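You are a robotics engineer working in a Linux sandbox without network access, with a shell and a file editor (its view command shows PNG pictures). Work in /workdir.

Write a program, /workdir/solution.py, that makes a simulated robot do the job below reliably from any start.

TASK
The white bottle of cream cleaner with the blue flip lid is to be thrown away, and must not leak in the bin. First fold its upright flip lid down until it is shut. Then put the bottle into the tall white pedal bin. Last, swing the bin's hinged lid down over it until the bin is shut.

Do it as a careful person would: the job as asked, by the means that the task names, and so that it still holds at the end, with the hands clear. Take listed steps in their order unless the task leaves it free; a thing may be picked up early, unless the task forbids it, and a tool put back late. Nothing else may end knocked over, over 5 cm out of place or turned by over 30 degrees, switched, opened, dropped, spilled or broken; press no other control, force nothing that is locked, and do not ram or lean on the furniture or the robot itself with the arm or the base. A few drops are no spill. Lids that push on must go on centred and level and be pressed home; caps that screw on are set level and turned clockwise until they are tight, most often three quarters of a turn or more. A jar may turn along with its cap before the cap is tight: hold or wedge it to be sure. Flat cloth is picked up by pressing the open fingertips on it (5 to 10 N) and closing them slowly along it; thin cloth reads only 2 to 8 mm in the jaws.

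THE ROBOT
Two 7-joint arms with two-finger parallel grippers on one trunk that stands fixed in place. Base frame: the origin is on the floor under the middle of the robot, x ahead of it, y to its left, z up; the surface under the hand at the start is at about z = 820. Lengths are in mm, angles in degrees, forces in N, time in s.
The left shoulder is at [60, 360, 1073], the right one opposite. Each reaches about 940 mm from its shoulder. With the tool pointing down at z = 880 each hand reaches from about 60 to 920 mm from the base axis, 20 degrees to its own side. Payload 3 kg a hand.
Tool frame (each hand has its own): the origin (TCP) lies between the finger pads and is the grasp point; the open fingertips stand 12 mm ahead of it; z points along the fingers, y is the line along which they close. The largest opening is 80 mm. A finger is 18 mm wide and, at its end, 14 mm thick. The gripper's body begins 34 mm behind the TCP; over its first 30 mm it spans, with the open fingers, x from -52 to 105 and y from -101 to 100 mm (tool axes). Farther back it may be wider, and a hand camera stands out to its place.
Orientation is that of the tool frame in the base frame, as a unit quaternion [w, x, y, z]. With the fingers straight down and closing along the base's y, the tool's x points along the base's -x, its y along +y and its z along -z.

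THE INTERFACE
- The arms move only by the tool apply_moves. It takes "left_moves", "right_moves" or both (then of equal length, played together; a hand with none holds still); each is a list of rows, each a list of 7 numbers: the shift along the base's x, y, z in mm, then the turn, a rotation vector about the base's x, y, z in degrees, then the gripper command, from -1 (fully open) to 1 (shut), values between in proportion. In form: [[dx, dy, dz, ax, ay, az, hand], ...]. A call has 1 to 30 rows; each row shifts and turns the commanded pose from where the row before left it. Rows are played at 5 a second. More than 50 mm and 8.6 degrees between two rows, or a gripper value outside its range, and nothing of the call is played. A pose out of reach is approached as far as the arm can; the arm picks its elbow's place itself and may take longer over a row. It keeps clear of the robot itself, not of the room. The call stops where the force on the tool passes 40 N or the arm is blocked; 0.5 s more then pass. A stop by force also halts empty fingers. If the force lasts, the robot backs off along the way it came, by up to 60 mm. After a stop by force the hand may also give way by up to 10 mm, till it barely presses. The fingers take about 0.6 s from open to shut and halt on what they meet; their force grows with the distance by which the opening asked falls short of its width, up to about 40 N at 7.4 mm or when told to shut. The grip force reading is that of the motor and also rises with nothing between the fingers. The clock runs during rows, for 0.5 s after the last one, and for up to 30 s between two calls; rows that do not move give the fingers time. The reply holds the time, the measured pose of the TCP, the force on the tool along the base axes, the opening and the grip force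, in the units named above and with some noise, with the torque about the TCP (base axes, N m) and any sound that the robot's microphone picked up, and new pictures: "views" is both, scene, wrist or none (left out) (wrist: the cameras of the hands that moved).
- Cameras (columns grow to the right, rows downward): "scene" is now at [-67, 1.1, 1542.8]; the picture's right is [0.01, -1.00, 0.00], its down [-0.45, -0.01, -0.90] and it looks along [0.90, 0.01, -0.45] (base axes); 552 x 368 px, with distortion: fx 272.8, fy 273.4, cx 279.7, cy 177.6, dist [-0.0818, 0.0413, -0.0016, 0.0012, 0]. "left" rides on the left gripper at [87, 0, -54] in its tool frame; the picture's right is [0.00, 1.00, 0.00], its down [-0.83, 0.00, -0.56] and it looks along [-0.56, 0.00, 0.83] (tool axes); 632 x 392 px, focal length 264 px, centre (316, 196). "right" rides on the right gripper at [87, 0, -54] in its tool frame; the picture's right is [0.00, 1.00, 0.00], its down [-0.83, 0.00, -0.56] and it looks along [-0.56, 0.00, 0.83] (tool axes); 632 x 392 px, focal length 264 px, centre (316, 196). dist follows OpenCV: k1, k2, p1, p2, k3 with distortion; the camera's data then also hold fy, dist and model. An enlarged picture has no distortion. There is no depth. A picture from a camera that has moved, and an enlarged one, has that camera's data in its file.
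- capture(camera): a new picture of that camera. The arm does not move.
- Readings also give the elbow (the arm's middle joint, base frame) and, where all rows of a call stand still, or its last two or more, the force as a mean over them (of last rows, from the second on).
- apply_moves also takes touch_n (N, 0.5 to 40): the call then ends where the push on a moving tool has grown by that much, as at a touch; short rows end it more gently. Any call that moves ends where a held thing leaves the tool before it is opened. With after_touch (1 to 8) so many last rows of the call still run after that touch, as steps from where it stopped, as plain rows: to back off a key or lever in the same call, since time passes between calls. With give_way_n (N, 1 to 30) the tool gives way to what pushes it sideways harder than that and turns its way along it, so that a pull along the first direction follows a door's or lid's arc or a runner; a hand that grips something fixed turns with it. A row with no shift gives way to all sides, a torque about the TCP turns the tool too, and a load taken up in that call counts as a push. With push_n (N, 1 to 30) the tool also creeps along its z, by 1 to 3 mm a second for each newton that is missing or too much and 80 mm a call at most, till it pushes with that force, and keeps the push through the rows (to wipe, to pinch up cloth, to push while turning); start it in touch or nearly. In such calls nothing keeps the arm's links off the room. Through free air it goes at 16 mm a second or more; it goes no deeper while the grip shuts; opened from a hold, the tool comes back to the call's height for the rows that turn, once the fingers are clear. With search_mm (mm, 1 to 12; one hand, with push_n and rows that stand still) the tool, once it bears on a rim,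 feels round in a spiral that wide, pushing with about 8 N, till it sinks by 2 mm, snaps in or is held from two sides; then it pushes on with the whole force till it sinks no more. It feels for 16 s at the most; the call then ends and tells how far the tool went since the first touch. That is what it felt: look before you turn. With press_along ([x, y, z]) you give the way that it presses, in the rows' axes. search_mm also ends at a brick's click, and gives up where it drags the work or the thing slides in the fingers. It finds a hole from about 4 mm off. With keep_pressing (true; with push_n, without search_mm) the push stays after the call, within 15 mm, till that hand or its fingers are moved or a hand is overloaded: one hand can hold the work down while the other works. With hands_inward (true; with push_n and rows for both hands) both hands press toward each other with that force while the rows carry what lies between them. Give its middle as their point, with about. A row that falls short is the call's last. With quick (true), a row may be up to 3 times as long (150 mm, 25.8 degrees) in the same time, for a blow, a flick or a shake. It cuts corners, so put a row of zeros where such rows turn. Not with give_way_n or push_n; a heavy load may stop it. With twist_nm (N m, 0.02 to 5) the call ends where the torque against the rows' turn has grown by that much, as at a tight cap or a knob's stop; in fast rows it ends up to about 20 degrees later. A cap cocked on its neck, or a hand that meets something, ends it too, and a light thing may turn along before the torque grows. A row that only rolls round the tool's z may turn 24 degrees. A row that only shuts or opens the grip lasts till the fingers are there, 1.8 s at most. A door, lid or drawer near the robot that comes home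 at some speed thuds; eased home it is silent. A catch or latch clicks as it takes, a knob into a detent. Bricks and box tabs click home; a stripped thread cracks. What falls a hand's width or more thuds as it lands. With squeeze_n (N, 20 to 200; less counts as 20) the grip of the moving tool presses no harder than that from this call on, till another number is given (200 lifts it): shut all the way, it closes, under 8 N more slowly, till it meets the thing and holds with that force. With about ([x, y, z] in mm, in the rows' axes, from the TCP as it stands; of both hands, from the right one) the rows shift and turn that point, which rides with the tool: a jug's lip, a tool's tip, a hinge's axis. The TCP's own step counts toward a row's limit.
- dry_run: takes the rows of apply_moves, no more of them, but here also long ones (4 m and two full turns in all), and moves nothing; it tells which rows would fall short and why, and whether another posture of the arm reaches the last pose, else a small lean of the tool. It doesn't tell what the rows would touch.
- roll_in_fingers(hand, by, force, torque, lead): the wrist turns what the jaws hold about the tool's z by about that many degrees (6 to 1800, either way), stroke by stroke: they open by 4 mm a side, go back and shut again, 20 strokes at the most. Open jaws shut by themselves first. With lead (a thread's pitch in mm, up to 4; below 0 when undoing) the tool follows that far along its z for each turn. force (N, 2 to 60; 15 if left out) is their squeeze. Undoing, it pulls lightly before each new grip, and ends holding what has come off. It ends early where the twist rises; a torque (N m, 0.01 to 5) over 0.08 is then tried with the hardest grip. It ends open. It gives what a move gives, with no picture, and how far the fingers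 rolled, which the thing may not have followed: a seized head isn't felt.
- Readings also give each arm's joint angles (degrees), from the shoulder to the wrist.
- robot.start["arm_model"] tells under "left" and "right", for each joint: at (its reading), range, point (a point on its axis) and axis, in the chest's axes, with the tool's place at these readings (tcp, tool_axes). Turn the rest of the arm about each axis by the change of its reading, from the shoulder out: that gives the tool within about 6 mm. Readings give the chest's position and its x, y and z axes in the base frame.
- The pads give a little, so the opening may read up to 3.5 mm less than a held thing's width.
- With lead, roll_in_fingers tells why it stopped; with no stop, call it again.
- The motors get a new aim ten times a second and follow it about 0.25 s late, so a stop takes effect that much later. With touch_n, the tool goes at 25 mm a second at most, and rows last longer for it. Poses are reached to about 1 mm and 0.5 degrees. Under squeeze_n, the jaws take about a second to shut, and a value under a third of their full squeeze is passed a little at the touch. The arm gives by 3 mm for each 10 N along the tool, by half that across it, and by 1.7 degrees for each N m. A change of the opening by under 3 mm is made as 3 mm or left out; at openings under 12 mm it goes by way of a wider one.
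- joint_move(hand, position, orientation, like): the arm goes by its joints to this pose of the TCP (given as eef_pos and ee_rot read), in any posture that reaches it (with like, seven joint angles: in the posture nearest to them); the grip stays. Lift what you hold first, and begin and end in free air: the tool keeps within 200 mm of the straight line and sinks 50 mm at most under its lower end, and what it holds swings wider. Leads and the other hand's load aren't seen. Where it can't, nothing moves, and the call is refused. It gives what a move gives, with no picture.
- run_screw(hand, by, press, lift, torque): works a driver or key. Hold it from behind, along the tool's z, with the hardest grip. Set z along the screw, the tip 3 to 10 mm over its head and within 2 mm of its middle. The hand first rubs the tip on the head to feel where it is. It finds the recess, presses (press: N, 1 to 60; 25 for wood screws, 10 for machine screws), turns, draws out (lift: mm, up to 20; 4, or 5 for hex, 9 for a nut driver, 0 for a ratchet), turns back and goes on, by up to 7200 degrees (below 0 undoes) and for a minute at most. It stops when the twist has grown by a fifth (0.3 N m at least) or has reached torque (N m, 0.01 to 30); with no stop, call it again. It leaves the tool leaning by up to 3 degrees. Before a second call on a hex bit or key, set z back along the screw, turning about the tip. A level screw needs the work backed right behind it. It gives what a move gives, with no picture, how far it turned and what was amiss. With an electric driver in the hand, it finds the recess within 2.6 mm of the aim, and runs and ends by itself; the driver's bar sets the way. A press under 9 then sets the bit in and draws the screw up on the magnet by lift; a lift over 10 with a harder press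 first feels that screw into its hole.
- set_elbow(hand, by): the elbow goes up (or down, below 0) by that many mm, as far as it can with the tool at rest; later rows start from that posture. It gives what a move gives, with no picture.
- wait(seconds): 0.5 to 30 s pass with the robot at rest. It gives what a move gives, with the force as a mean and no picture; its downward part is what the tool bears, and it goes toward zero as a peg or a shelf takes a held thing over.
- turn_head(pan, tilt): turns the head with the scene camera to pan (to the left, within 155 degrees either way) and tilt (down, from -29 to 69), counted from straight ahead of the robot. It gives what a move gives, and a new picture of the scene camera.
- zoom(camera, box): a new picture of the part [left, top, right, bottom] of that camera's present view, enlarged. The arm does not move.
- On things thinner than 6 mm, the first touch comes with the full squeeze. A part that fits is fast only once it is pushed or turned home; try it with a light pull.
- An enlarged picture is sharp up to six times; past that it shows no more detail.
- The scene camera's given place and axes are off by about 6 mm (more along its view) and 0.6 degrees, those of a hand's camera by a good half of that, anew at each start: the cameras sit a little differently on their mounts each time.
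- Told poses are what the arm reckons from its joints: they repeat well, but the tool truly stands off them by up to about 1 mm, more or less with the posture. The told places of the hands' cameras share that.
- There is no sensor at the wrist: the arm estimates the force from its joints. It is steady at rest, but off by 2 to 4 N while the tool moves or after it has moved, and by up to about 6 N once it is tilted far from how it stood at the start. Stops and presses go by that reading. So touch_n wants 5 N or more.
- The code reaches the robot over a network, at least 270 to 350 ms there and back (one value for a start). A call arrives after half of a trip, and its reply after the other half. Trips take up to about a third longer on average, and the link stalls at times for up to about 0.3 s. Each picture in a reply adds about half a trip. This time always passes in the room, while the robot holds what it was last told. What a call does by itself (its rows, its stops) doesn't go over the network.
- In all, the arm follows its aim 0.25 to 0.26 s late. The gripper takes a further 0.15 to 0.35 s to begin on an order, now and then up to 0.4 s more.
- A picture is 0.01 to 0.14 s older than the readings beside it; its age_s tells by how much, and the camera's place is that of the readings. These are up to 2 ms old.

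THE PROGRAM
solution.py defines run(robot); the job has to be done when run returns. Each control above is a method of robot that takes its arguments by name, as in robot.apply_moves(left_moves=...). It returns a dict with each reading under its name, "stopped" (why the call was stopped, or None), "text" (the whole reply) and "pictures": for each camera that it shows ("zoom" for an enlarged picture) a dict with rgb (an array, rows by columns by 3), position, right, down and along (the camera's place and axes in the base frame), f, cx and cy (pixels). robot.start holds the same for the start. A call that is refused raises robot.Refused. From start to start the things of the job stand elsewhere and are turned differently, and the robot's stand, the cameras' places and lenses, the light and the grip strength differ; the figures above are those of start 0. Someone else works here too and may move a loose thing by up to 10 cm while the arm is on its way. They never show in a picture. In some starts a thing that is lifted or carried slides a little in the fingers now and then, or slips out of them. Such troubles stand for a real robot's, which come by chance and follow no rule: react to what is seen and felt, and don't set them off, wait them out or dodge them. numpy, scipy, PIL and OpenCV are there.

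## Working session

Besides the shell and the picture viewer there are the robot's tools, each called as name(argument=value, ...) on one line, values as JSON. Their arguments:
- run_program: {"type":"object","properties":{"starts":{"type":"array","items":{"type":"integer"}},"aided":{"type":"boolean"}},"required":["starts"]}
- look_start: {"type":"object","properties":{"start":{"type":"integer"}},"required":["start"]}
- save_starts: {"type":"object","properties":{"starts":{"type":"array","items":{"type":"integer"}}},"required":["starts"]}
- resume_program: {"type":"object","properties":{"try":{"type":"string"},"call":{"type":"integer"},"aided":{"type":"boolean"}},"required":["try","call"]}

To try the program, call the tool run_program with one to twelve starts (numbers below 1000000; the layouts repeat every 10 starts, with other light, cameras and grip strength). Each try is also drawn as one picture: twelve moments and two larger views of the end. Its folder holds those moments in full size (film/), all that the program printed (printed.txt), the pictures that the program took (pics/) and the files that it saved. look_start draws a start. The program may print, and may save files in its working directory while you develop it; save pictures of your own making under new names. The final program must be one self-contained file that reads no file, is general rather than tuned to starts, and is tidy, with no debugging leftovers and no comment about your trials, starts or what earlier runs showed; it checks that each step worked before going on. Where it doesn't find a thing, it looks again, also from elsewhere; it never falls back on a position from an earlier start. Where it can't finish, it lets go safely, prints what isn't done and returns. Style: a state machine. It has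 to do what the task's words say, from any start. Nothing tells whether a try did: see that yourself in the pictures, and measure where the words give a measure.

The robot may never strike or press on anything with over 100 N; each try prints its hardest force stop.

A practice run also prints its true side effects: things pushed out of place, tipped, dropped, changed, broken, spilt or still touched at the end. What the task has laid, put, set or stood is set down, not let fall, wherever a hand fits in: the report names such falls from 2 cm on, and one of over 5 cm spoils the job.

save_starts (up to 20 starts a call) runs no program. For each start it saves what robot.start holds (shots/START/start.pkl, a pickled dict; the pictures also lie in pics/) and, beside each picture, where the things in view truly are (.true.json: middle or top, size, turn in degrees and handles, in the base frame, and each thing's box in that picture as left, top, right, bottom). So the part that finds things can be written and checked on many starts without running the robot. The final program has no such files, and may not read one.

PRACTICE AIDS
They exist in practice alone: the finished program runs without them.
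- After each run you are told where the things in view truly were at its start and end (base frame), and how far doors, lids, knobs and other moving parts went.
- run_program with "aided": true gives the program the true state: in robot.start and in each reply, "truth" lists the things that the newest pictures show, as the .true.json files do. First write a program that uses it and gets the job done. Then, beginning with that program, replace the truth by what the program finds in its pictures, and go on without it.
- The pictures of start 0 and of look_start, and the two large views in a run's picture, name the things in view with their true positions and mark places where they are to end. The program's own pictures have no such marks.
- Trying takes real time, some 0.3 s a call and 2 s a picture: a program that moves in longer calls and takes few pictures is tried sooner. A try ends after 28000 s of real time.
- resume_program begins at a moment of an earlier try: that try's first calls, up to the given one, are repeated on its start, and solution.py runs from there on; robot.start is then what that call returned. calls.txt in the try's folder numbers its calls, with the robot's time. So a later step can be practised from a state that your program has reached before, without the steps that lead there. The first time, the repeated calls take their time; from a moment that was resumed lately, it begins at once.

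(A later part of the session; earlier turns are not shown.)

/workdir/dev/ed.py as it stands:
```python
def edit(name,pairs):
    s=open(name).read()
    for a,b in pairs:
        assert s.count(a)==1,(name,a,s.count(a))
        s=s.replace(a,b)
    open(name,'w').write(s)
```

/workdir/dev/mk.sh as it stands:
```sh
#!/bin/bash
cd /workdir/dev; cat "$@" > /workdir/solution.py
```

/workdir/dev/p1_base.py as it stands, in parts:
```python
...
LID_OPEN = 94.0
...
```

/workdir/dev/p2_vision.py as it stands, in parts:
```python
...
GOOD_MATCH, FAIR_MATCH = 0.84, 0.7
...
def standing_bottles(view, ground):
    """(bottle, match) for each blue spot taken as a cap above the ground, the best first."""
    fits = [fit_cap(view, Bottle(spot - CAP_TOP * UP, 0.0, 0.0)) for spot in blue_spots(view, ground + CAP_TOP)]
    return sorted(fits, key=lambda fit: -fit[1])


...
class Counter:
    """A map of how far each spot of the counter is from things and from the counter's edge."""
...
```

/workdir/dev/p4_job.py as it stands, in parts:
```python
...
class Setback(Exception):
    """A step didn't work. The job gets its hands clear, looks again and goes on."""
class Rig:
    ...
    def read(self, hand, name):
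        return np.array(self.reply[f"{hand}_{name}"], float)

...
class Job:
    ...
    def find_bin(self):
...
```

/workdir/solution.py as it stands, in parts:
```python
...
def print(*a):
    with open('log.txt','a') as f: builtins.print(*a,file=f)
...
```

```bash
cd /workdir/dev; sed -n 1,270p p4_job.py
```

```text
# ======================================================================================
# The job
# ======================================================================================


class Setback(Exception):
    """A step didn't work. The job gets its hands clear, looks again and goes on."""


class Rig:
    """The robot, with the poses and jaw openings that its hands were last told."""

    def __init__(self, robot):
        self.robot, self.reply = robot, robot.start
        self.chains = {hand: Chain(robot.start, hand) for hand in SIDE}
        self.poses = {hand: self.measured_pose(hand, 0.0) for hand in SIDE}
        self.jaws = {hand: self.read(hand, "grip_width") for hand in SIDE}
        self.head_error = np.zeros(3)
        self.camera_places = {hand: (CAMERA_PLACE, 0.5) for hand in SIDE}
        for hand in SIDE:
            self.view_of(hand, robot.start["pictures"][hand], calibrate=True)

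    def read(self, hand, name):
        return np.array(self.reply[f"{hand}_{name}"], float)

    def posture(self, hand):
        return np.radians(self.read(hand, "joint angles"))

    def tool_axes(self, hand):
        return Rotation.from_quat(np.roll(self.read(hand, "ee_rot"), -1)).as_matrix()

    def measured_pose(self, hand, near_yaw):
        pose = pose_of(self.read(hand, "eef_pos"), self.tool_axes(hand))
        pose[3] = near_yaw + wrap(pose[3] - near_yaw)
        return pose

    def outline(self, hand):
        """A few large spheres round an arm."""
        chain, some = self.chains[hand], [1, 4, 7, 10, 13, 19, 32, 36, 37, 42, 45]
        return np.column_stack([chain.body(self.posture(hand)[None])[0, some], chain.radii[some] + 50.0])

    def view_of(self, camera, picture, calibrate=False):
        """A picture with its camera's place put right."""
        view = View(picture)
        if camera == "scene":
            view.position -= self.head_error
            return view
        tcp, axes, opening = self.read(camera, "eef_pos"), self.tool_axes(camera), self.read(camera, "grip_width")
        if calibrate and opening > OPEN - 5.0:
            fits = self.camera_places[camera], find_camera_place(view, axes, opening)
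            self.camera_places[camera] = max(fits, key=lambda fit: fit[1])
        view.position = tcp + axes @ self.camera_places[camera][0]
        return view

    def look(self, camera):
        return self.view_of(camera, self.robot.capture(camera=camera)["pictures"][camera], calibrate=True)

    def look_around(self):
        """Yields the head's view, and for as long as it is asked, views with the head turned."""
        yield self.look("scene")
        for pan, tilt in ((-25, 38), (25, 38), (0, 55), self.robot.start["head pan, tilt"]):
            self.reply = self.robot.turn_head(pan=pan, tilt=tilt)
            yield self.view_of("scene", self.reply["pictures"]["scene"])

    def zoom(self, view, point, size):
        """An enlarged picture of what lies within size of a point in the head's view."""
        height, width = view.rgb.shape[:2]
        half = np.array([width / height, 1.0]) * np.clip(view.scale(point) * size, height / 12, height / 2)
        middle = np.clip(view.project(point), half, [width, height] - half)
        box = np.concatenate([np.ceil(middle - half), np.floor(middle + half)])
        return self.view_of("scene", self.robot.zoom(camera="scene", box=box.astype(int).tolist())["pictures"]["zoom"])

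    def step_through(self, hand, poses, **options):
        """Play one row for each pose. Returns why the arm stopped early, or None."""
        for first in range(0, len(poses), 30):
            path = np.vstack([self.poses[hand], poses[first:first + 30]])
            axes = pose_axes(path)
            turns = Rotation.from_matrix(axes[1:] @ axes[:-1].swapaxes(1, 2)).as_rotvec(degrees=True)
            grip = np.full(len(turns), np.clip(1.0 - self.jaws[hand] / 40.0, -1.0, 1.0))
            rows = np.column_stack([np.diff(path[:, :3], axis=0), turns, grip])
            self.reply = self.robot.apply_moves(**{f"{hand}_moves": rows.tolist()}, **options)
            measured, self.poses[hand] = self.measured_pose(hand, path[-1, 3]), path[-1]
            if self.reply["stopped"] or "out of reach" in self.reply["text"]:
                self.poses[hand] = measured
                return self.reply["stopped"] or "out of reach"
        return None

    def steps_along(self, hand, leg, fastest):
        """A pose for each row on a leg of a plan, the closer set the less room there is."""
        poses = np.vstack([self.poses[hand], leg.poses[1:]])
        stride = np.minimum(np.maximum(1.4 * ndimage.minimum_filter1d(leg.room, 2), 11.0), fastest)
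        angle = length(np.diff(poses[:, 3:], axis=0)) + abs(np.diff(poses[:, 3])) * 0.2
        rows = np.maximum(np.maximum(length(np.diff(poses[:, :3], axis=0)), 3.0 * angle) / stride, angle / 8.0)
        clock = np.concatenate([[0.0], np.cumsum(rows + 1e-6)])
        ticks = np.linspace(0.0, clock[-1], int(np.ceil(clock[-1])) + 1)[1:]
        return np.column_stack([np.interp(ticks, clock, p) for p in poses.T])

    def follow(self, hand, leg, fastest=48.0, **options):
        return self.step_through(hand, self.steps_along(hand, leg, fastest), **options)

    def shift(self, hand, offset, stride, **options):
        count = max(1, int(np.ceil(length(offset) / stride)))
        steps = np.outer(np.arange(1, count + 1) / count, offset)
        return self.step_through(hand, shifted(self.poses[hand], steps), **options)

    def set_jaws(self, hand, opening, squeeze=FULL_SQUEEZE):
        self.jaws[hand] = opening
        self.step_through(hand, self.poses[hand][None], squeeze_n=squeeze)

    def is_holding(self, hand):
        return self.jaws[hand] == SHUT and self.read(hand, "grip_width") > 2.0 * CAP_RADIUS - 8.0


class Job:
    """The state machine. Each state is a method that returns the next state."""

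    MAX_STATES = 150
    MAX_REPEATS = 5

    def __init__(self, robot):
        self.rig, self.rng = Rig(robot), np.random.default_rng(0)
        self.bin = self.bottle = self.fallen = self.counter = self.scene = None
        self.resting, self.views = {}, []
        self.bin_in_scene = self.plan = self.spot = None
        self.pressed_home = self.in_bin = self.bin_in_doubt = False

    def run(self):
        state, setbacks = self.draw_back, []
        for _ in range(self.MAX_STATES):
            try:
                state = state()
            except Exception as trouble:
                setbacks.append(f"Setback in {state.__name__}: {trouble}")
                print(setbacks[-1])
                state = self.get_clear if setbacks.count(setbacks[-1]) < self.MAX_REPEATS else None
            if state is None:
                break
        self.finish()

    def finish(self):
        steps = {"the flip lid is not shut": self.bottle and self.bottle.is_shut,
                 "the bottle is not in the bin": self.in_bin,
                 "the bin is not shut": self.bin and self.bin.lid == 0.0}
        missing = [step for step, done in steps.items() if not done]
        if missing and self.bin:
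            with suppress(Setback, self.rig.robot.Refused):
                self.get_clear()
        print("Not done: " + "; ".join(missing) if missing else "Done.")

    # ---- Getting about ----

    def planner(self, hand):
        """A planner for a hand, which counts on the other one being at rest."""
        return Planner(hand, self.rig.chains[hand], self.rig.posture(hand), self.rig.poses[hand],
                       Room(self.bin, None if self.fallen else self.bottle, self.resting[OTHER[hand]]), self.rng)

    def best_hand(self, make_plan, point, good, rounds=3):
        """Plan for the hands in turn, first the one nearer to a point, till a plan is good enough."""
        plans = []
        for hand in sorted(SIDE, key=lambda hand: length(self.rig.chains[hand].shoulder - point)) * rounds:
            plans.append(make_plan(self.planner(hand)))
            best = min(plans, key=lambda plan: plan.rank)
            if best.rank < good * (0.8 + 0.2 * len(plans)):
                break
        return best

    def play(self, plan, name, **options):
        trouble = self.rig.follow(plan.hand, plan.legs[name], **options)
        if trouble:
            raise Setback(trouble)

    def travel(self, hand, goal, posture=None):
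        if length(goal - self.rig.poses[hand]) < 0.5:
            return
        planner = self.planner(hand)
        planner.room.other = self.rig.outline(OTHER[hand])
        for _ in range(3):
            plan = planner.route(goal, self.rig.jaws[hand], posture)
            if plan.feasible:
                return self.play(plan, "route")
        raise Setback(f"no free way for the {hand} hand")

    def rest(self, hand):
        self.travel(hand, rest_pose(hand))
        self.resting[hand] = self.rig.outline(hand)

    def go_to_start(self, plan):
        if not plan.feasible:
            raise Setback("no hand can reach")
        self.rest(OTHER[plan.hand])
        self.travel(plan.hand, plan.legs["start"].poses[-1], plan.legs["start"].q)

    # ---- Handling the bottle ----

    def note_bottle(self, bottle):
        """Returns how far the bottle is from where it was thought. A shut lid hardly shows how it faces."""
        before, self.bottle = self.bottle or bottle, bottle
        moved = length(bottle.foot - before.foot)
        if bottle.is_shut and moved < 25.0:
            bottle.facing = before.facing
        self.pressed_home &= bottle.is_shut
        return moved

    def look_at_bottle(self, hand):
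        """Measure the bottle with the hand's camera."""
        fits = standing_bottles(self.rig.look(hand), self.bottle.foot[2])
        seen = [bottle for bottle, match in fits
                if match > (FAIR_MATCH if length(bottle.foot - self.bottle.foot) < 10.0 else GOOD_MATCH)]
        if not seen:
            raise Setback("the bottle isn't where it was")
        return self.note_bottle(seen[0])

    def look_at_fallen(self, hand):
        """Measure the fallen bottle from this view and the earlier ones. Returns how far off it was thought."""
        self.views.append(self.rig.look(hand))
        before, (self.fallen, match) = self.fallen, fit_fallen(self.views, self.fallen, self.bin.foot[2])
        if match < FAIR_MATCH:
            raise Setback("the bottle doesn't lie where it did")
        return length(self.fallen.along([0.0, 100.0]) - before.along([0.0, 100.0])).max()

    def hover_over_bottle(self, plan, make_plan):
        """Go to a plan's start, look at the bottle from there, and plan anew for what is seen."""
        for _ in range(4):
            self.go_to_start(plan)
            moved = (self.look_at_fallen if self.fallen else self.look_at_bottle)(plan.hand)
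            plan = make_plan(self.planner(plan.hand), plan.settings)
            if moved < 25.0 and length(plan.legs["start"].poses[-1] - self.rig.poses[plan.hand]) < 40.0:
                break
        self.go_to_start(plan)
        return plan

    def grip_cap(self, hand, squeeze=FULL_SQUEEZE):
        self.rig.set_jaws(hand, SHUT, squeeze)
        if abs(self.rig.read(hand, "grip_width") - 2.0 * CAP_RADIUS) > 3.0:
            raise Setback("the jaws missed the cap")

    def check_hold(self, hand):
        if not self.rig.is_holding(hand):
            self.pressed_home = False
            raise Setback("the bottle slipped out")

    def set_down(self, hand, height):
        """Feel for the ground, on which the tool should be at this height. Returns whether the jaws let go."""
        for _ in range(3):
            self.check_hold(hand)
            touched = self.rig.shift(hand, (height - 18.0 - self.rig.poses[hand][2]) * UP, 2.5, touch_n=6.0)
            if touched and self.rig.is_holding(hand) and self.rig.poses[hand][2] < height + 35.0:
                self.rig.set_jaws(hand, OPEN)
                return True
        return False

    def deliver(self, hand, way, fastest):
        """Follow a way with the bottle and stand it at the end. Returns whether that was reached."""
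        end, poses = way.poses[-1], way.poses.copy()
        poses[:, 2] = np.maximum(poses[:, 2], end[2] + 10.0)
        self.rig.follow(hand, replace(way, poses=poses), fastest)
        self.check_hold(hand)
        rest = end[:3] - self.rig.poses[hand][:3]
        return length(rest[:2]) < 15.0 and rest[2] > -100.0 and self.set_down(hand, end[2])

    # ---- The states ----

    def draw_back(self):
        """Both hands come back from the counter, out of the head camera's sight."""
        for hand in SIDE:
            start, self.rig.jaws[hand] = self.rig.poses[hand], OPEN
            count = int(length(rest_pose(hand) - start) / 45.0) + 1
            self.rig.step_through(hand, np.linspace(start, rest_pose(hand), count + 1)[1:])
            self.resting[hand] = self.rig.outline(hand)
```

```bash
cd /workdir/dev; sed -n 271,520p p4_job.py
```

```text
        return self.find_bin

    def find_bin(self):
        for view in self.rig.look_around():
            if self.bin and fit_lid(view, self.bin) == 0.0:
                self.bin.lid = 0.0
                return None
            foot = find_open_bin(view)
            if foot is not None:
                view = self.rig.zoom(view, foot + 400.0 * UP, 260.0)
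                foot, contrast = fit_rim(view, foot, 25.0, 70.0)
                if contrast > 0.12:
                    break
        else:
            raise Setback("no open bin is in sight")
        self.bin = Bin(foot, fit_hinge(view, foot, LID_OPEN), LID_OPEN)
        self.bin.lid = fit_lid(view, self.bin)
        self.bin_in_scene, self.bin.foot = foot, np.append(foot[:2], COUNTER_Z)
        return self.look_into_bin

    def look_into_bin(self):
        """Measure the bin from above, and see whether the bottle is in it."""
        plan = self.best_hand(lambda planner: planner.view_of(self.bin.foot + BIN_RIM * UP, 235.0), self.bin.foot, 25.0)
        self.go_to_start(plan)
        view = self.rig.look(plan.hand)
        foot, contrast = fit_rim(view, self.bin.foot, 50.0, 30.0)
        if contrast < 0.25:
            raise Setback("the bin isn't where it was")
        self.bin = Bin(foot, fit_hinge(view, foot, self.bin.lid), self.bin.lid)
        if abs(foot[2] - COUNTER_Z) < 5.0:
            self.bin.foot = np.append(foot[:2], COUNTER_Z)
        if self.bin_in_scene is not None and length(self.bin_in_scene - foot) < 40.0:
            self.rig.head_error += self.bin_in_scene - self.bin.foot
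        self.bin_in_scene = None
        for bottle, match in standing_bottles(view, self.bin.foot[2] + BIN_FLOOR) if self.bottle else ():
            if self.bin.holds(view.on_level(view.project(bottle.cap), self.bin.foot[2] + BIN_RIM)):
                self.in_bin = True
                self.note_bottle(bottle if match > GOOD_MATCH else replace(bottle, flip=self.bottle.flip))
                return self.shut_bin if self.bottle.is_shut else self.fold_flip_lid
        self.rest(plan.hand)
        return self.find_bottle

    def find_bottle(self):
        self.fallen = None
        for view in self.rig.look_around():
            self.scene = view
            for guess, _ in standing_bottles(view, self.bin.foot[2])[:3]:
                bottle, match = fit_cap(self.rig.zoom(view, guess.cap, 120.0), guess)
                if match > GOOD_MATCH:
                    self.note_bottle(bottle)
                    self.counter = Counter(view, bottle)
                    return self.choose_hand if self.pressed_home else self.fold_flip_lid
        return self.survey_counter

    def survey_counter(self):
        """Look down on the counter round the bin: the bottle may lie on its side, or be hidden from the head."""
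        last = self.fallen.cap if self.fallen else self.bottle.foot if self.bottle else self.bin.foot * [1, -1, 1]
        ring = self.bin.foot + 250.0 * heading(bearing(last - self.bin.foot) + np.array([0, -55, 55, -110, 110, 180]))
        ground, standing = self.bin.foot[2], []
        for target in np.insert(ring, 1, last, axis=0):
            plan = self.best_hand(lambda planner: planner.view_of(target, 420.0), target, 35.0, 1)
            if not plan.feasible:
                continue
            self.go_to_start(plan)
            view = self.rig.look(plan.hand)
            for fallen, match in fallen_bottles(view, ground) if self.counter else ():
                if match > GOOD_MATCH or match > FAIR_MATCH and body_outline(view, fallen) > 0.45:
                    self.fallen, self.views = fallen, [view]
                    return self.measure_fallen
            standing += [(match, bottle, view) for bottle, match in standing_bottles(view, ground) if match > GOOD_MATCH]
        if not standing:
            raise Setback("the bottle is not in sight")
        _, bottle, view = max(standing, key=lambda seen: seen[0])
        self.note_bottle(bottle)
        self.fallen, self.counter = None, Counter(view, bottle)
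        return self.fold_flip_lid

    def measure_fallen(self):
        """A look from another side tells how high the cap lies."""
        cap, eye = self.fallen.cap, self.views[0].position
        plan = self.best_hand(lambda planner: planner.view_of(cap, 270.0, unlike=eye), cap, 35.0, 1)
        self.go_to_start(plan)
        self.look_at_fallen(plan.hand)
        return self.stand_bottle_up

    def stand_bottle_up(self):
        def make_plan(planner, guess=None):
            return planner.stand_up(self.fallen, self.counter, guess)

        plan = self.best_hand(make_plan, self.fallen.cap, 40.0, 1)
        if not plan.feasible:
            return self.drag_bottle_clear
        plan = self.hover_over_bottle(plan, make_plan)
        if self.rig.follow(plan.hand, plan.legs["reach"], 22.0, touch_n=10.0):
            self.rig.follow(plan.hand, plan.legs["reach"].back_from(self.rig.poses[plan.hand]))
            return self.drag_bottle_clear
        self.grip_cap(plan.hand, SWIVEL_SQUEEZE)
        self.play(plan, "lift", fastest=14.0)
        if not self.deliver(plan.hand, plan.legs["lower"], 22.0):
            raise Setback("something is in the way")
        self.play(plan, "leave", fastest=30.0)
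        self.fallen, self.bottle.foot = None, np.append(plan.legs["lower"].poses[-1, :2], self.bin.foot[2])
        self.look_at_bottle(plan.hand)
        self.rest(plan.hand)
        return self.find_bottle

    def drag_bottle_clear(self):
        def make_plan(planner, guess=None):
            return planner.drag(self.fallen, self.counter, guess)

        plan = self.hover_over_bottle(self.best_hand(make_plan, self.fallen.cap, 40.0, 1), make_plan)
        hand = plan.hand
        self.rig.set_jaws(hand, SHUT)
        self.play(plan, "reach", fastest=22.0)
        self.rig.shift(hand, -42.0 * UP, 2.5, touch_n=6.0)
        shift = np.diff(plan.legs["drag"].poses[[0, -1], :3], axis=0)[0]
        self.rig.shift(hand, shift, 9.0, push_n=15.0, press_along=[0.0, 0.0, -1.0])
        self.rig.shift(hand, 130.0 * UP, 30.0)
        self.rig.set_jaws(hand, OPEN)
        self.rig.poses[hand] = self.rig.measured_pose(hand, self.rig.poses[hand][3])
        self.fallen = self.fallen.moved(shift)
        return self.survey_counter

    def fold_flip_lid(self):
        plan = self.best_hand(lambda planner: planner.fold(self.bottle), self.bottle.foot, 20.0)
        plan = self.hover_over_bottle(plan, lambda planner, guess: planner.fold(self.bottle, guess))
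        hand, shut = plan.hand, plan.legs["press"].poses[-1]
        self.rig.set_jaws(hand, SHUT)
        self.play(plan, "reach", fastest=22.0)
        self.play(plan, "sweep", fastest=6.0)
        self.rig.shift(hand, shut[:3] - 4.0 * UP - self.rig.poses[hand][:3], 1.5, touch_n=12.0)
        self.pressed_home = "click" in self.rig.reply["text"] or self.rig.read(hand, "eef_pos")[2] < shut[2] + 1.0
        self.play(plan, "leave", fastest=30.0)
        self.rig.set_jaws(hand, OPEN)
        self.look_at_bottle(hand)
        if not self.pressed_home:
            raise Setback("the flip lid didn't catch")
        return self.look_into_bin if self.in_bin else self.choose_hand

    def choose_hand(self):
        """Find a hand that can take the bottle into the bin, if need be from another spot."""
        self.plan = direct = self.best_hand(lambda planner: planner.carry(self.bottle), self.bottle.foot, 22.0, 1)
        if direct.rank < 30.0:
            return self.put_in_bin
        moved = self.best_hand(lambda planner: planner.carry(self.bottle, self.counter), self.bin.foot, 22.0)
        if moved.rank + 10.0 > direct.rank:
            return self.put_in_bin
        self.plan, self.spot = moved, self.bottle.foot + np.append(moved.settings[:2], 0.0)
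        return self.move_bottle

    def move_bottle(self):
        plan = self.best_hand(lambda planner: planner.move_over(self.bottle, self.spot), self.bottle.foot, 20.0)
        plan = self.hover_over_bottle(plan, lambda planner, guess: planner.move_over(self.bottle, self.spot, guess))
        hand, slid = plan.hand, False
        self.play(plan, "reach", fastest=22.0)
        self.grip_cap(hand)
        self.play(plan, "lift")
        for pose in self.rig.steps_along(hand, plan.legs["over"], 24.0):
            force = self.rig.read(hand, "wrist_force")[2]
            slid = self.rig.step_through(hand, pose[None]) or self.rig.read(hand, "wrist_force")[2] > force + 4.0
            if slid:
                break
        if not self.set_down(hand, plan.legs["lower"].poses[-1, 2]) or slid:
            raise Setback("the bottle came down early")
        self.play(plan, "leave", fastest=30.0)
        self.bottle = replace(self.bottle, foot=self.spot, facing=self.bottle.facing + plan.settings[2])
        self.look_at_bottle(plan.hand)
        self.plan = self.planner(self.plan.hand).carry(self.bottle, guess=self.plan.settings)
        return self.put_in_bin

    def put_in_bin(self):
        plan = self.hover_over_bottle(
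            self.plan, lambda planner, guess: planner.carry(self.bottle, guess=guess, rounds=4))
        if not self.pressed_home:
            return self.fold_flip_lid
        self.bin_in_doubt = not (self.bin_in_doubt or bin_has_stayed(self.scene, self.rig.look("scene"), self.bin))
        if self.bin_in_doubt:
            raise Setback("the bin is hidden or has been moved, so it is measured once more")
        way = Leg.joined([plan.legs[name] for name in ("lift", "over", "lower")])
        self.play(plan, "reach", fastest=22.0)
        self.grip_cap(plan.hand)
        if not self.deliver(plan.hand, way, 48.0):
            self.deliver(plan.hand, way.back_from(self.rig.poses[plan.hand]), 48.0)
            raise Setback("something is in the way")
        self.play(plan, "leave", fastest=30.0)
        self.bottle.foot = np.append(way.poses[-1, :2], self.bin.foot[2] + BIN_FLOOR)
        return self.look_into_bin

    def shut_bin(self):
        plan = self.best_hand(Planner.shut_bin, self.bin.pivot, 14.0, 2)
        if plan.rank > 28.0 and self.bin.lid > LID_TIPPED + 5.0:
            tipping = self.best_hand(Planner.tip_lid, self.bin.pivot, 14.0, 2)
            if tipping.rank < plan.rank:
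                self.plan = tipping
                return self.tip_bin_lid
        self.go_to_start(plan)
        self.play(plan, "reach")
        self.rig.set_jaws(plan.hand, TAB_GAP)
        self.play(plan, "swing", fastest=18.0)
        self.play(plan, "settle", fastest=1.8)
        self.play(plan, "leave")
        self.bin.lid = 0.0
        self.rig.jaws[plan.hand] = OPEN
        self.rest(plan.hand)
        self.bin.lid = LID_OPEN
        return self.find_bin

    def tip_bin_lid(self):
        """Bring a lid that stands too far back within reach."""
        hand = self.plan.hand
        self.go_to_start(self.plan)
        self.rig.set_jaws(hand, SHUT)
        self.play(self.plan, "reach", fastest=22.0)
        self.play(self.plan, "draw", fastest=5.0)
        self.play(self.plan, "leave", fastest=22.0)
        self.rig.set_jaws(hand, OPEN)
        self.bin.lid = LID_TIPPED
        self.rest(hand)
        return self.shut_bin if fit_lid(self.rig.look("scene"), self.bin) > 0.0 else self.find_bin

    def get_clear(self):
        """Put down what is held, draw the hands away from whatever they are at and bring them to rest."""
        for hand in SIDE if self.bin else ():
            if self.rig.is_holding(hand):
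                depth = self.rig.poses[hand][2] - self.bin.foot[2] - CAP_RADIUS
                self.rig.shift(hand, -depth * UP, 5.0, touch_n=6.0)
            if self.rig.jaws[hand] == SHUT:
                self.rig.set_jaws(hand, OPEN)
            pose = self.rig.poses[hand]
            height = pose[2] - self.bin.foot[2] - BIN_RIM
            if self.bin.holds(pose[:3]) and height < 70.0:
                self.rig.shift(hand, (70.0 - height) * UP, 14.0)
            elif height < -80.0 or self.rig.jaws[hand] == TAB_GAP:
                self.rig.shift(hand, -80.0 * pose_axes(pose)[:, 2], 20.0)
            self.rig.jaws[hand] = OPEN
            self.rest(hand)
        return self.find_bin


def run(robot):
    Job(robot).run()
```

```bash
cd /workdir/dev; cat ed.py; python - <<'E'
from ed import edit
edit('p4_job.py', [
("""            standing += [(match, bottle, view) for bottle, match in standing_bottles(view, ground) if match > GOOD_MATCH]
        if not standing:
            raise Setback("the bottle is not in sight")
        _, bottle, view = max(standing, key=lambda seen: seen[0])
""",
"""            standing += [(match, bottle, view) for bottle, match in standing_bottles(view, ground)]
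        match, bottle, view = max(standing, key=lambda seen: seen[0], default=(0.0, None, None))
        if match <= GOOD_MATCH:
            raise Setback("the bottle is not in sight")
"""),
("""        self.bin.lid = LID_OPEN
        return self.find_bin
""",
"""        self.bin.lid = LID_OPEN  # it counts as shut only once that is seen
        return self.find_bin
"""),
("""    def find_bin(self):
        for view""",
"""    def find_bin(self):
        \"\"\"Find the open bin with the head's camera. A bin that is seen to be shut ends the job.\"\"\"
        for view"""),
])
E
./mk.sh p1_base.py p2_vision.py p3_plan.py p4_job.py; cd /workdir; awk 'length>120{print FILENAME": "FNR": "length}' solution.py; python -m pyflakes solution.py 2>&1 | head; python - <<'E'
import ast,re,collections
src=open('/workdir/solution.py').read()
t=ast.parse(src)
names=collections.Counter(re.findall(r'[A-Za-z_]\w*',src))
defs=set()
for n in ast.walk(t):
    if isinstance(n,(ast.FunctionDef,ast.ClassDef)): defs.add(n.name)
    if isinstance(n,ast.Name) and isinstance(n.ctx,ast.Store): defs.add(n.id)
    if isinstance(n,ast.Attribute) and isinstance(n.ctx,ast.Store): defs.add(n.attr)
    if isinstance(n,ast.alias): defs.add(n.asname or n.name)
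print([d for d in defs if names[d]<2])
print(len(src.splitlines()))
E
grep -n "truth\|open(\|pickle\|debug" solution.py
```

```text
def edit(name,pairs):
    s=open(name).read()
    for a,b in pairs:
        assert s.count(a)==1,(name,a,s.count(a))
        s=s.replace(a,b)
    open(name,'w').write(s)
python3.13: No module named pyflakes
[]
1677
```

run_program(starts=[300,301,302,303,304,305,306,307,308,309], aided=false)

```text
start 300: the program ran to its end; ended at 293 s after 107 calls; force stops 0; side effects: none; picture: runs/046_start300/film.png
truly, at the start (base frame, mm): cream cleaner flip lid middle [629.0, -266.0, 1046.0], turned to 100.0 degrees (shut 0.0, open 150.0); cream cleaner middle [621.0, -292.0, 923.0], turned -17.0 degrees; pedal bin middle [684.0, 177.0, 992.0], turned 5.0 degrees; pedal bin lid middle [671.0, 324.0, 1294.0], turned to 94.0 degrees (shut 0.0, open 94.0)
truly, at the end (base frame, mm): cream cleaner flip lid middle [692.0, 166.0, 1054.0], turned to -0.0 degrees (shut 0.0, open 150.0); cream cleaner middle [692.0, 166.0, 947.0], turned -14.0 degrees; pedal bin middle [684.0, 177.0, 992.0], turned 5.0 degrees; pedal bin lid middle [684.0, 176.0, 1183.0], turned to -0.0 degrees (shut 0.0, open 94.0)
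truly, parts that move: cream cleaner flip lid turns from 0 (shut) to 150 (open) degrees: 100 at the start, -0 to 100 on the way, -0 at the end; pedal bin lid turns from 0 (shut) to 94 (open) degrees: 94 at the start, -0 to 94 on the way, -0 at the end; pedal turns from 0 (shut) to 6 (open) degrees: -0 at the start, -0 to -0 on the way, -0 at the end; kitchen scale tare button slides from 0 (shut) to 2 (open) mm: -0 at the start, -0 to -0 on the way, -0 at the end; top drawer of the left unit slides from 0 (shut) to 635 (open) mm: 0 at the start, 0 to 0 on the way, 0 at the end; rice cooker heat dial turns from 210 (shut) to 0 (open) degrees: 210 at the start, 210 to 210 on the way, 210 at the end
Setback in move_bottle: the bottle came down early
Setback in put_in_bin: the bin is hidden or has been moved, so it is measured once more
Setback in put_in_bin: the bottle slipped out
Setback in put_in_bin: the bin is hidden or has been moved, so it is measured once more
Done.

start 301: the program ran to its end; ended at 315 s after 107 calls; force stops 0; side effects: none; picture: runs/046_start301/film.png
truly, at the start (base frame, mm): cream cleaner flip lid middle [744.0, -149.0, 1046.0], turned to 100.0 degrees (shut 0.0, open 150.0); cream cleaner middle [718.0, -158.0, 923.0], turned -72.0 degrees; pedal bin middle [742.0, 44.0, 992.0], turned -176.0 degrees; pedal bin lid middle [752.0, -104.0, 1294.0], turned to 94.0 degrees (shut 0.0, open 94.0)
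truly, at the end (base frame, mm): cream cleaner flip lid middle [757.0, 57.0, 1054.0], turned to -0.0 degrees (shut 0.0, open 150.0); cream cleaner middle [758.0, 57.0, 947.0], turned -72.0 degrees; pedal bin middle [742.0, 44.0, 992.0], turned -176.0 degrees; pedal bin lid middle [742.0, 45.0, 1183.0], turned to -0.0 degrees (shut 0.0, open 94.0)
truly, parts that move: cream cleaner flip lid turns from 0 (shut) to 150 (open) degrees: 100 at the start, -0 to 100 on the way, -0 at the end; pedal bin lid turns from 0 (shut) to 94 (open) degrees: 94 at the start, -0 to 94 on the way, -0 at the end; kitchen scale tare button slides from 0 (shut) to 2 (open) mm: -0 at the start, -0 to -0 on the way, -0 at the end; pedal turns from 0 (shut) to 6 (open) degrees: -0 at the start, -0 to -0 on the way, -0 at the end; top drawer of the left unit slides from 0 (shut) to 635 (open) mm: 0 at the start, 0 to 0 on the way, 0 at the end; rice cooker heat dial turns from 210 (shut) to 0 (open) degrees: 210 at the start, 210 to 210 on the way, 210 at the end
Setback in put_in_bin: the bottle slipped out
Setback in put_in_bin: the bottle slipped out
Done.

start 302: the program ran to its end; ended at 103 s after 42 calls; force stops 0; side effects: none; picture: runs/046_start302/film.png
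truly, at the start (base frame, mm): cream cleaner flip lid middle [420.0, -313.0, 1046.0], turned to 100.0 degrees (shut 0.0, open 150.0); cream cleaner middle [429.0, -287.0, 923.0], turned 161.0 degrees; pedal bin middle [500.0, 140.0, 992.0], turned -90.0 degrees; pedal bin lid middle [648.0, 140.0, 1294.0], turned to 94.0 degrees (shut 0.0, open 94.0); spice jar middle [875.0, 253.0, 1620.0], turned -82.0 degrees; kettle lid middle [881.0, 545.0, 1035.0], turned to -0.0 degrees (shut 0.0, open 82.0)
truly, at the end (base frame, mm): cream cleaner flip lid middle [504.0, 141.0, 1054.0], turned to -0.0 degrees (shut 0.0, open 150.0); cream cleaner middle [504.0, 141.0, 947.0], turned 154.0 degrees; pedal bin middle [500.0, 140.0, 992.0], turned -90.0 degrees; pedal bin lid middle [499.0, 140.0, 1183.0], turned to -0.0 degrees (shut 0.0, open 94.0); measuring jug middle [400.0, 505.0, 892.0], turned -90.0 degrees
truly, parts that move: cream cleaner flip lid turns from 0 (shut) to 150 (open) degrees: 100 at the start, -0 to 100 on the way, -0 at the end; pedal bin lid turns from 0 (shut) to 94 (open) degrees: 94 at the start, -0 to 94 on the way, -0 at the end; kettle lid turns from 0 (shut) to 82 (open) degrees: -0 at the start, -0 to -0 on the way, -0 at the end; kitchen scale tare button slides from 0 (shut) to 2 (open) mm: -0 at the start, -0 to -0 on the way, -0 at the end; top drawer of the left unit slides from 0 (shut) to 635 (open) mm: 0 at the start, 0 to 0 on the way, 0 at the end; pedal turns from 0 (shut) to 6 (open) degrees: -0 at the start, -0 to -0 on the way, -0 at the end; rice cooker heat dial turns from 210 (shut) to 0 (open) degrees: 210 at the start, 210 to 210 on the way, 210 at the end
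Done.

start 303: the program ran to its end; ended at 107 s after 42 calls; force stops 0; side effects: none; picture: runs/046_start303/film.png
truly, at the start (base frame, mm): cream cleaner flip lid middle [472.0, -211.0, 1046.0], turned to 100.0 degrees (shut 0.0, open 150.0); cream cleaner middle [491.0, -191.0, 923.0], turned 137.0 degrees; pedal bin middle [500.0, 190.0, 992.0], turned -90.0 degrees; pedal bin lid middle [648.0, 190.0, 1294.0], turned to 94.0 degrees (shut 0.0, open 94.0); saucepan lid middle [632.0, -550.0, 935.0], turned 0.0 degrees; rice cooker lid middle [883.0, 250.0, 1035.0], turned -90.0 degrees
truly, at the end (base frame, mm): cream cleaner flip lid middle [498.0, 200.0, 1054.0], turned to -0.0 degrees (shut 0.0, open 150.0); cream cleaner middle [498.0, 200.0, 947.0], turned -147.0 degrees; pedal bin middle [500.0, 190.0, 992.0], turned -90.0 degrees; pedal bin lid middle [499.0, 190.0, 1183.0], turned to -0.0 degrees (shut 0.0, open 94.0); measuring jug middle [400.0, 555.0, 892.0], turned -90.0 degrees
truly, parts that move: cream cleaner flip lid turns from 0 (shut) to 150 (open) degrees: 100 at the start, -0 to 100 on the way, -0 at the end; pedal bin lid turns from 0 (shut) to 94 (open) degrees: 94 at the start, -0 to 94 on the way, -0 at the end; kitchen scale tare button slides from 0 (shut) to 2 (open) mm: -0 at the start, -0 to -0 on the way, -0 at the end; pedal turns from 0 (shut) to 6 (open) degrees: -0 at the start, -0 to -0 on the way, -0 at the end
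Done.

start 304: the program ran to its end; ended at 169 s after 68 calls; force stops 0; side effects: none; picture: runs/046_start304/film.png
truly, at the start (base frame, mm): cream cleaner flip lid middle [716.0, -317.0, 1046.0], turned to 100.0 degrees (shut 0.0, open 150.0); cream cleaner middle [727.0, -292.0, 923.0], turned 156.0 degrees; pedal bin middle [670.0, 237.0, 992.0], turned -96.0 degrees; pedal bin lid middle [817.0, 221.0, 1294.0], turned to 94.0 degrees (shut 0.0, open 94.0)
truly, at the end (base frame, mm): cream cleaner flip lid middle [680.0, 235.0, 1054.0], turned to -0.0 degrees (shut 0.0, open 150.0); cream cleaner middle [680.0, 235.0, 947.0], turned 117.0 degrees; pedal bin middle [670.0, 237.0, 992.0], turned -96.0 degrees; pedal bin lid middle [669.0, 237.0, 1183.0], turned to -0.0 degrees (shut 0.0, open 94.0)
truly, parts that move: cream cleaner flip lid turns from 0 (shut) to 150 (open) degrees: 100 at the start, -0 to 100 on the way, -0 at the end; pedal bin lid turns from 0 (shut) to 94 (open) degrees: 94 at the start, -0 to 94 on the way, -0 at the end; kitchen scale tare button slides from 0 (shut) to 2 (open) mm: -0 at the start, -0 to -0 on the way, -0 at the end; top drawer of the left unit slides from 0 (shut) to 635 (open) mm: 0 at the start, 0 to 0 on the way, 0 at the end; pedal turns from 0 (shut) to 6 (open) degrees: -0 at the start, -0 to -0 on the way, -0 at the end; rice cooker heat dial turns from 210 (shut) to 0 (open) degrees: 210 at the start, 210 to 210 on the way, 210 at the end
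Done.

start 305: the program ran to its end; ended at 138 s after 51 calls; force stops 0; side effects: none; picture: runs/046_start305/film.png
truly, at the start (base frame, mm): cream cleaner flip lid middle [495.0, -189.0, 1046.0], turned to 100.0 degrees (shut 0.0, open 150.0); cream cleaner middle [519.0, -177.0, 923.0], turned 116.0 degrees; pedal bin middle [700.0, 190.0, 992.0], turned -90.0 degrees; pedal bin lid middle [848.0, 190.0, 1294.0], turned to 94.0 degrees (shut 0.0, open 94.0)
truly, at the end (base frame, mm): cream cleaner flip lid middle [692.0, 178.0, 1059.0], turned to 14.2 degrees (shut 0.0, open 150.0); cream cleaner middle [693.0, 179.0, 947.0], turned 120.0 degrees; pedal bin middle [700.0, 190.0, 992.0], turned -90.0 degrees; pedal bin lid middle [699.0, 190.0, 1183.0], turned to -0.0 degrees (shut 0.0, open 94.0)
truly, parts that move: cream cleaner flip lid turns from 0 (shut) to 150 (open) degrees: 100 at the start, 7.9 to 100 on the way, 14.2 at the end; pedal bin lid turns from 0 (shut) to 94 (open) degrees: 94 at the start, -0 to 94 on the way, -0 at the end; kitchen scale tare button slides from 0 (shut) to 2 (open) mm: -0 at the start, -0 to -0 on the way, -0 at the end; pedal turns from 0 (shut) to 6 (open) degrees: -0 at the start, -0 to -0 on the way, -0 at the end
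Done.

start 306: the program ran to its end; ended at 105 s after 41 calls; force stops 0; side effects: none; picture: runs/046_start306/film.png
truly, at the start (base frame, mm): cream cleaner flip lid middle [717.0, -219.0, 1046.0], turned to 100.0 degrees (shut 0.0, open 150.0); cream cleaner middle [696.0, -202.0, 923.0], turned -129.0 degrees; pedal bin middle [680.0, 86.0, 992.0], turned -11.0 degrees; pedal bin lid middle [707.0, 231.0, 1294.0], turned to 94.0 degrees (shut 0.0, open 94.0)
truly, at the end (base frame, mm): cream cleaner flip lid middle [689.0, 103.0, 1054.0], turned to -0.0 degrees (shut 0.0, open 150.0); cream cleaner middle [689.0, 104.0, 947.0], turned -34.0 degrees; pedal bin middle [680.0, 86.0, 992.0], turned -11.0 degrees; pedal bin lid middle [680.0, 85.0, 1183.0], turned to -0.0 degrees (shut 0.0, open 94.0)
truly, parts that move: cream cleaner flip lid turns from 0 (shut) to 150 (open) degrees: 100 at the start, -0 to 100 on the way, -0 at the end; pedal bin lid turns from 0 (shut) to 94 (open) degrees: 94 at the start, -0 to 94 on the way, -0 at the end; pedal turns from 0 (shut) to 6 (open) degrees: -0 at the start, -0 to -0 on the way, -0 at the end; kitchen scale tare button slides from 0 (shut) to 2 (open) mm: -0 at the start, -0 to -0 on the way, -0 at the end; top drawer of the left unit slides from 0 (shut) to 635 (open) mm: 0 at the start, 0 to 0 on the way, 0 at the end; rice cooker heat dial turns from 210 (shut) to 0 (open) degrees: 210 at the start, 210 to 210 on the way, 210 at the end
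Done.

start 307: the program ran to its end; ended at 108 s after 41 calls; force stops 0; side effects: none; picture: runs/046_start307/film.png
truly, at the start (base frame, mm): cream cleaner flip lid middle [459.0, -282.0, 1046.0], turned to 100.0 degrees (shut 0.0, open 150.0); cream cleaner middle [476.0, -260.0, 923.0], turned 142.0 degrees; pedal bin middle [484.0, 119.0, 992.0], turned 176.0 degrees; pedal bin lid middle [475.0, -29.0, 1294.0], turned to 94.0 degrees (shut 0.0, open 94.0)
truly, at the end (base frame, mm): cream cleaner flip lid middle [479.0, 122.0, 1054.0], turned to -0.0 degrees (shut 0.0, open 150.0); cream cleaner middle [479.0, 122.0, 947.0], turned -47.0 degrees; pedal bin middle [484.0, 119.0, 992.0], turned 176.0 degrees; pedal bin lid middle [484.0, 120.0, 1183.0], turned to -0.0 degrees (shut 0.0, open 94.0)
truly, parts that move: cream cleaner flip lid turns from 0 (shut) to 150 (open) degrees: 100 at the start, -0 to 100 on the way, -0 at the end; pedal bin lid turns from 0 (shut) to 94 (open) degrees: 94 at the start, -0 to 94 on the way, -0 at the end; kitchen scale tare button slides from 0 (shut) to 2 (open) mm: -0 at the start, -0 to -0 on the way, -0 at the end; top drawer of the left unit slides from 0 (shut) to 635 (open) mm: 0 at the start, 0 to 0 on the way, 0 at the end; pedal turns from 0 (shut) to 6 (open) degrees: -0 at the start, -0 to -0 on the way, -0 at the end; rice cooker heat dial turns from 210 (shut) to 0 (open) degrees: 210 at the start, 210 to 210 on the way, 210 at the end
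Done.

start 308: the program ran to its end; ended at 106 s after 43 calls; force stops 0; side effects: none; picture: runs/046_start308/film.png
truly, at the start (base frame, mm): cream cleaner flip lid middle [396.0, -29.0, 1046.0], turned to 100.0 degrees (shut 0.0, open 150.0); cream cleaner middle [413.0, -51.0, 923.0], turned 38.0 degrees; pedal bin middle [550.0, 140.0, 992.0], turned -90.0 degrees; pedal bin lid middle [698.0, 140.0, 1294.0], turned to 94.0 degrees (shut 0.0, open 94.0)
truly, at the end (base frame, mm): cream cleaner flip lid middle [549.0, 149.0, 1054.0], turned to -0.0 degrees (shut 0.0, open 150.0); cream cleaner middle [549.0, 149.0, 947.0], turned 150.0 degrees; pedal bin middle [550.0, 140.0, 992.0], turned -90.0 degrees; pedal bin lid middle [549.0, 140.0, 1183.0], turned to -0.0 degrees (shut 0.0, open 94.0); measuring jug middle [450.0, 505.0, 892.0], turned -90.0 degrees
truly, parts that move: cream cleaner flip lid turns from 0 (shut) to 150 (open) degrees: 100 at the start, -0 to 100 on the way, -0 at the end; pedal bin lid turns from 0 (shut) to 94 (open) degrees: 94 at the start, -0 to 94 on the way, -0 at the end; pedal turns from 0 (shut) to 6 (open) degrees: -0 at the start, -0 to -0 on the way, -0 at the end; kitchen scale tare button slides from 0 (shut) to 2 (open) mm: -0 at the start, -0 to -0 on the way, -0 at the end
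Done.

start 309: the program ran to its end; ended at 105 s after 42 calls; force stops 0; side effects: none; picture: runs/046_start309/film.png
truly, at the start (base frame, mm): cream cleaner flip lid middle [467.0, -176.0, 1046.0], turned to 100.0 degrees (shut 0.0, open 150.0); cream cleaner middle [492.0, -186.0, 923.0], turned 69.0 degrees; pedal bin middle [600.0, 140.0, 992.0], turned -90.0 degrees; pedal bin lid middle [748.0, 140.0, 1294.0], turned to 94.0 degrees (shut 0.0, open 94.0)
truly, at the end (base frame, mm): cream cleaner flip lid middle [607.0, 153.0, 1054.0], turned to -0.0 degrees (shut 0.0, open 150.0); cream cleaner middle [606.0, 153.0, 947.0], turned 127.0 degrees; pedal bin middle [600.0, 140.0, 992.0], turned -90.0 degrees; pedal bin lid middle [599.0, 140.0, 1183.0], turned to -0.0 degrees (shut 0.0, open 94.0)
truly, parts that move: cream cleaner flip lid turns from 0 (shut) to 150 (open) degrees: 100 at the start, -0 to 100 on the way, -0 at the end; pedal bin lid turns from 0 (shut) to 94 (open) degrees: 94 at the start, -0 to 94 on the way, -0 at the end; kitchen scale tare button slides from 0 (shut) to 2 (open) mm: -0 at the start, -0 to -0 on the way, -0 at the end; pedal turns from 0 (shut) to 6 (open) degrees: -0 at the start, -0 to -0 on the way, -0 at the end
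Done.
```

```bash
cd /workdir/runs/046_start305; ls . pics film; cut -c1-260 calls.txt | head -60; cp /workdir/solution.py /workdir/dev/keep/solution_046.py
```

```text
.:
calls.txt
film
film.png
pics
printed.txt
solution.py

film:
00_0s.png
01_13s.png
02_20s.png
03_33s.png
04_52s.png
05_63s.png
06_71s.png
07_96s.png
08_105s.png
09_122s.png
10_137s.png
11_138s.png

pics:
000_left.json
000_left.png
000_right.json
000_right.png
000_scene.json
000_scene.png
003_scene.json
003_scene.png
004_zoom.json
004_zoom.png
006_left.json
006_left.png
009_scene.json
009_scene.png
010_zoom.json
010_zoom.png
012_right.json
012_right.png
023_right.json
023_right.png
027_left.json
027_left.png
030_scene.json
030_scene.png
041_left.json
041_left.png
052_scene.json
052_scene.png
066_scene.json
066_scene.png
1 2.3 s apply_moves
2 4.5 s apply_moves
3 4.8 s capture
4 5.3 s zoom
5 8.7 s apply_moves
6 8.9 s capture
7 13.2 s apply_moves
8 13.5 s capture
9 14.1 s zoom
10 17.5 s apply_moves
11 17.8 s capture
12 19.8 s apply_moves
13 21.4 s apply_moves
14 23.5 s apply_moves
15 26.7 s apply_moves
16 29.9 s apply_moves
17 31.3 s apply_moves
18 33.1 s apply_moves
19 33.4 s capture
20 44.2 s apply_moves
21 48.6 s apply_moves
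22 49.0 s capture
23 52.4 s apply_moves
24 52.7 s capture
25 54.9 s apply_moves
26 56.5 s apply_moves
27 63.3 s apply_moves
28 64.5 s apply_moves
29 66.6 s apply_moves
30 68.2 s apply_moves
31 71.2 s apply_moves
32 73.8 s apply_moves
33 74.0 s capture
34 87.4 s apply_moves
35 89.5 s apply_moves
36 91.0 s apply_moves
37 95.7 s apply_moves
38 97.3 s apply_moves
39 98.9 s apply_moves
40 105.0 s apply_moves
41 105.3 s capture
42 111.1 s apply_moves
43 113.1 s apply_moves
44 115.4 s apply_moves
45 122.2 s apply_moves
46 123.3 s apply_moves
47 130.1 s apply_moves
48 132.7 s apply_moves
49 134.1 s apply_moves
50 137.3 s apply_moves
51 137.7 s capture
```

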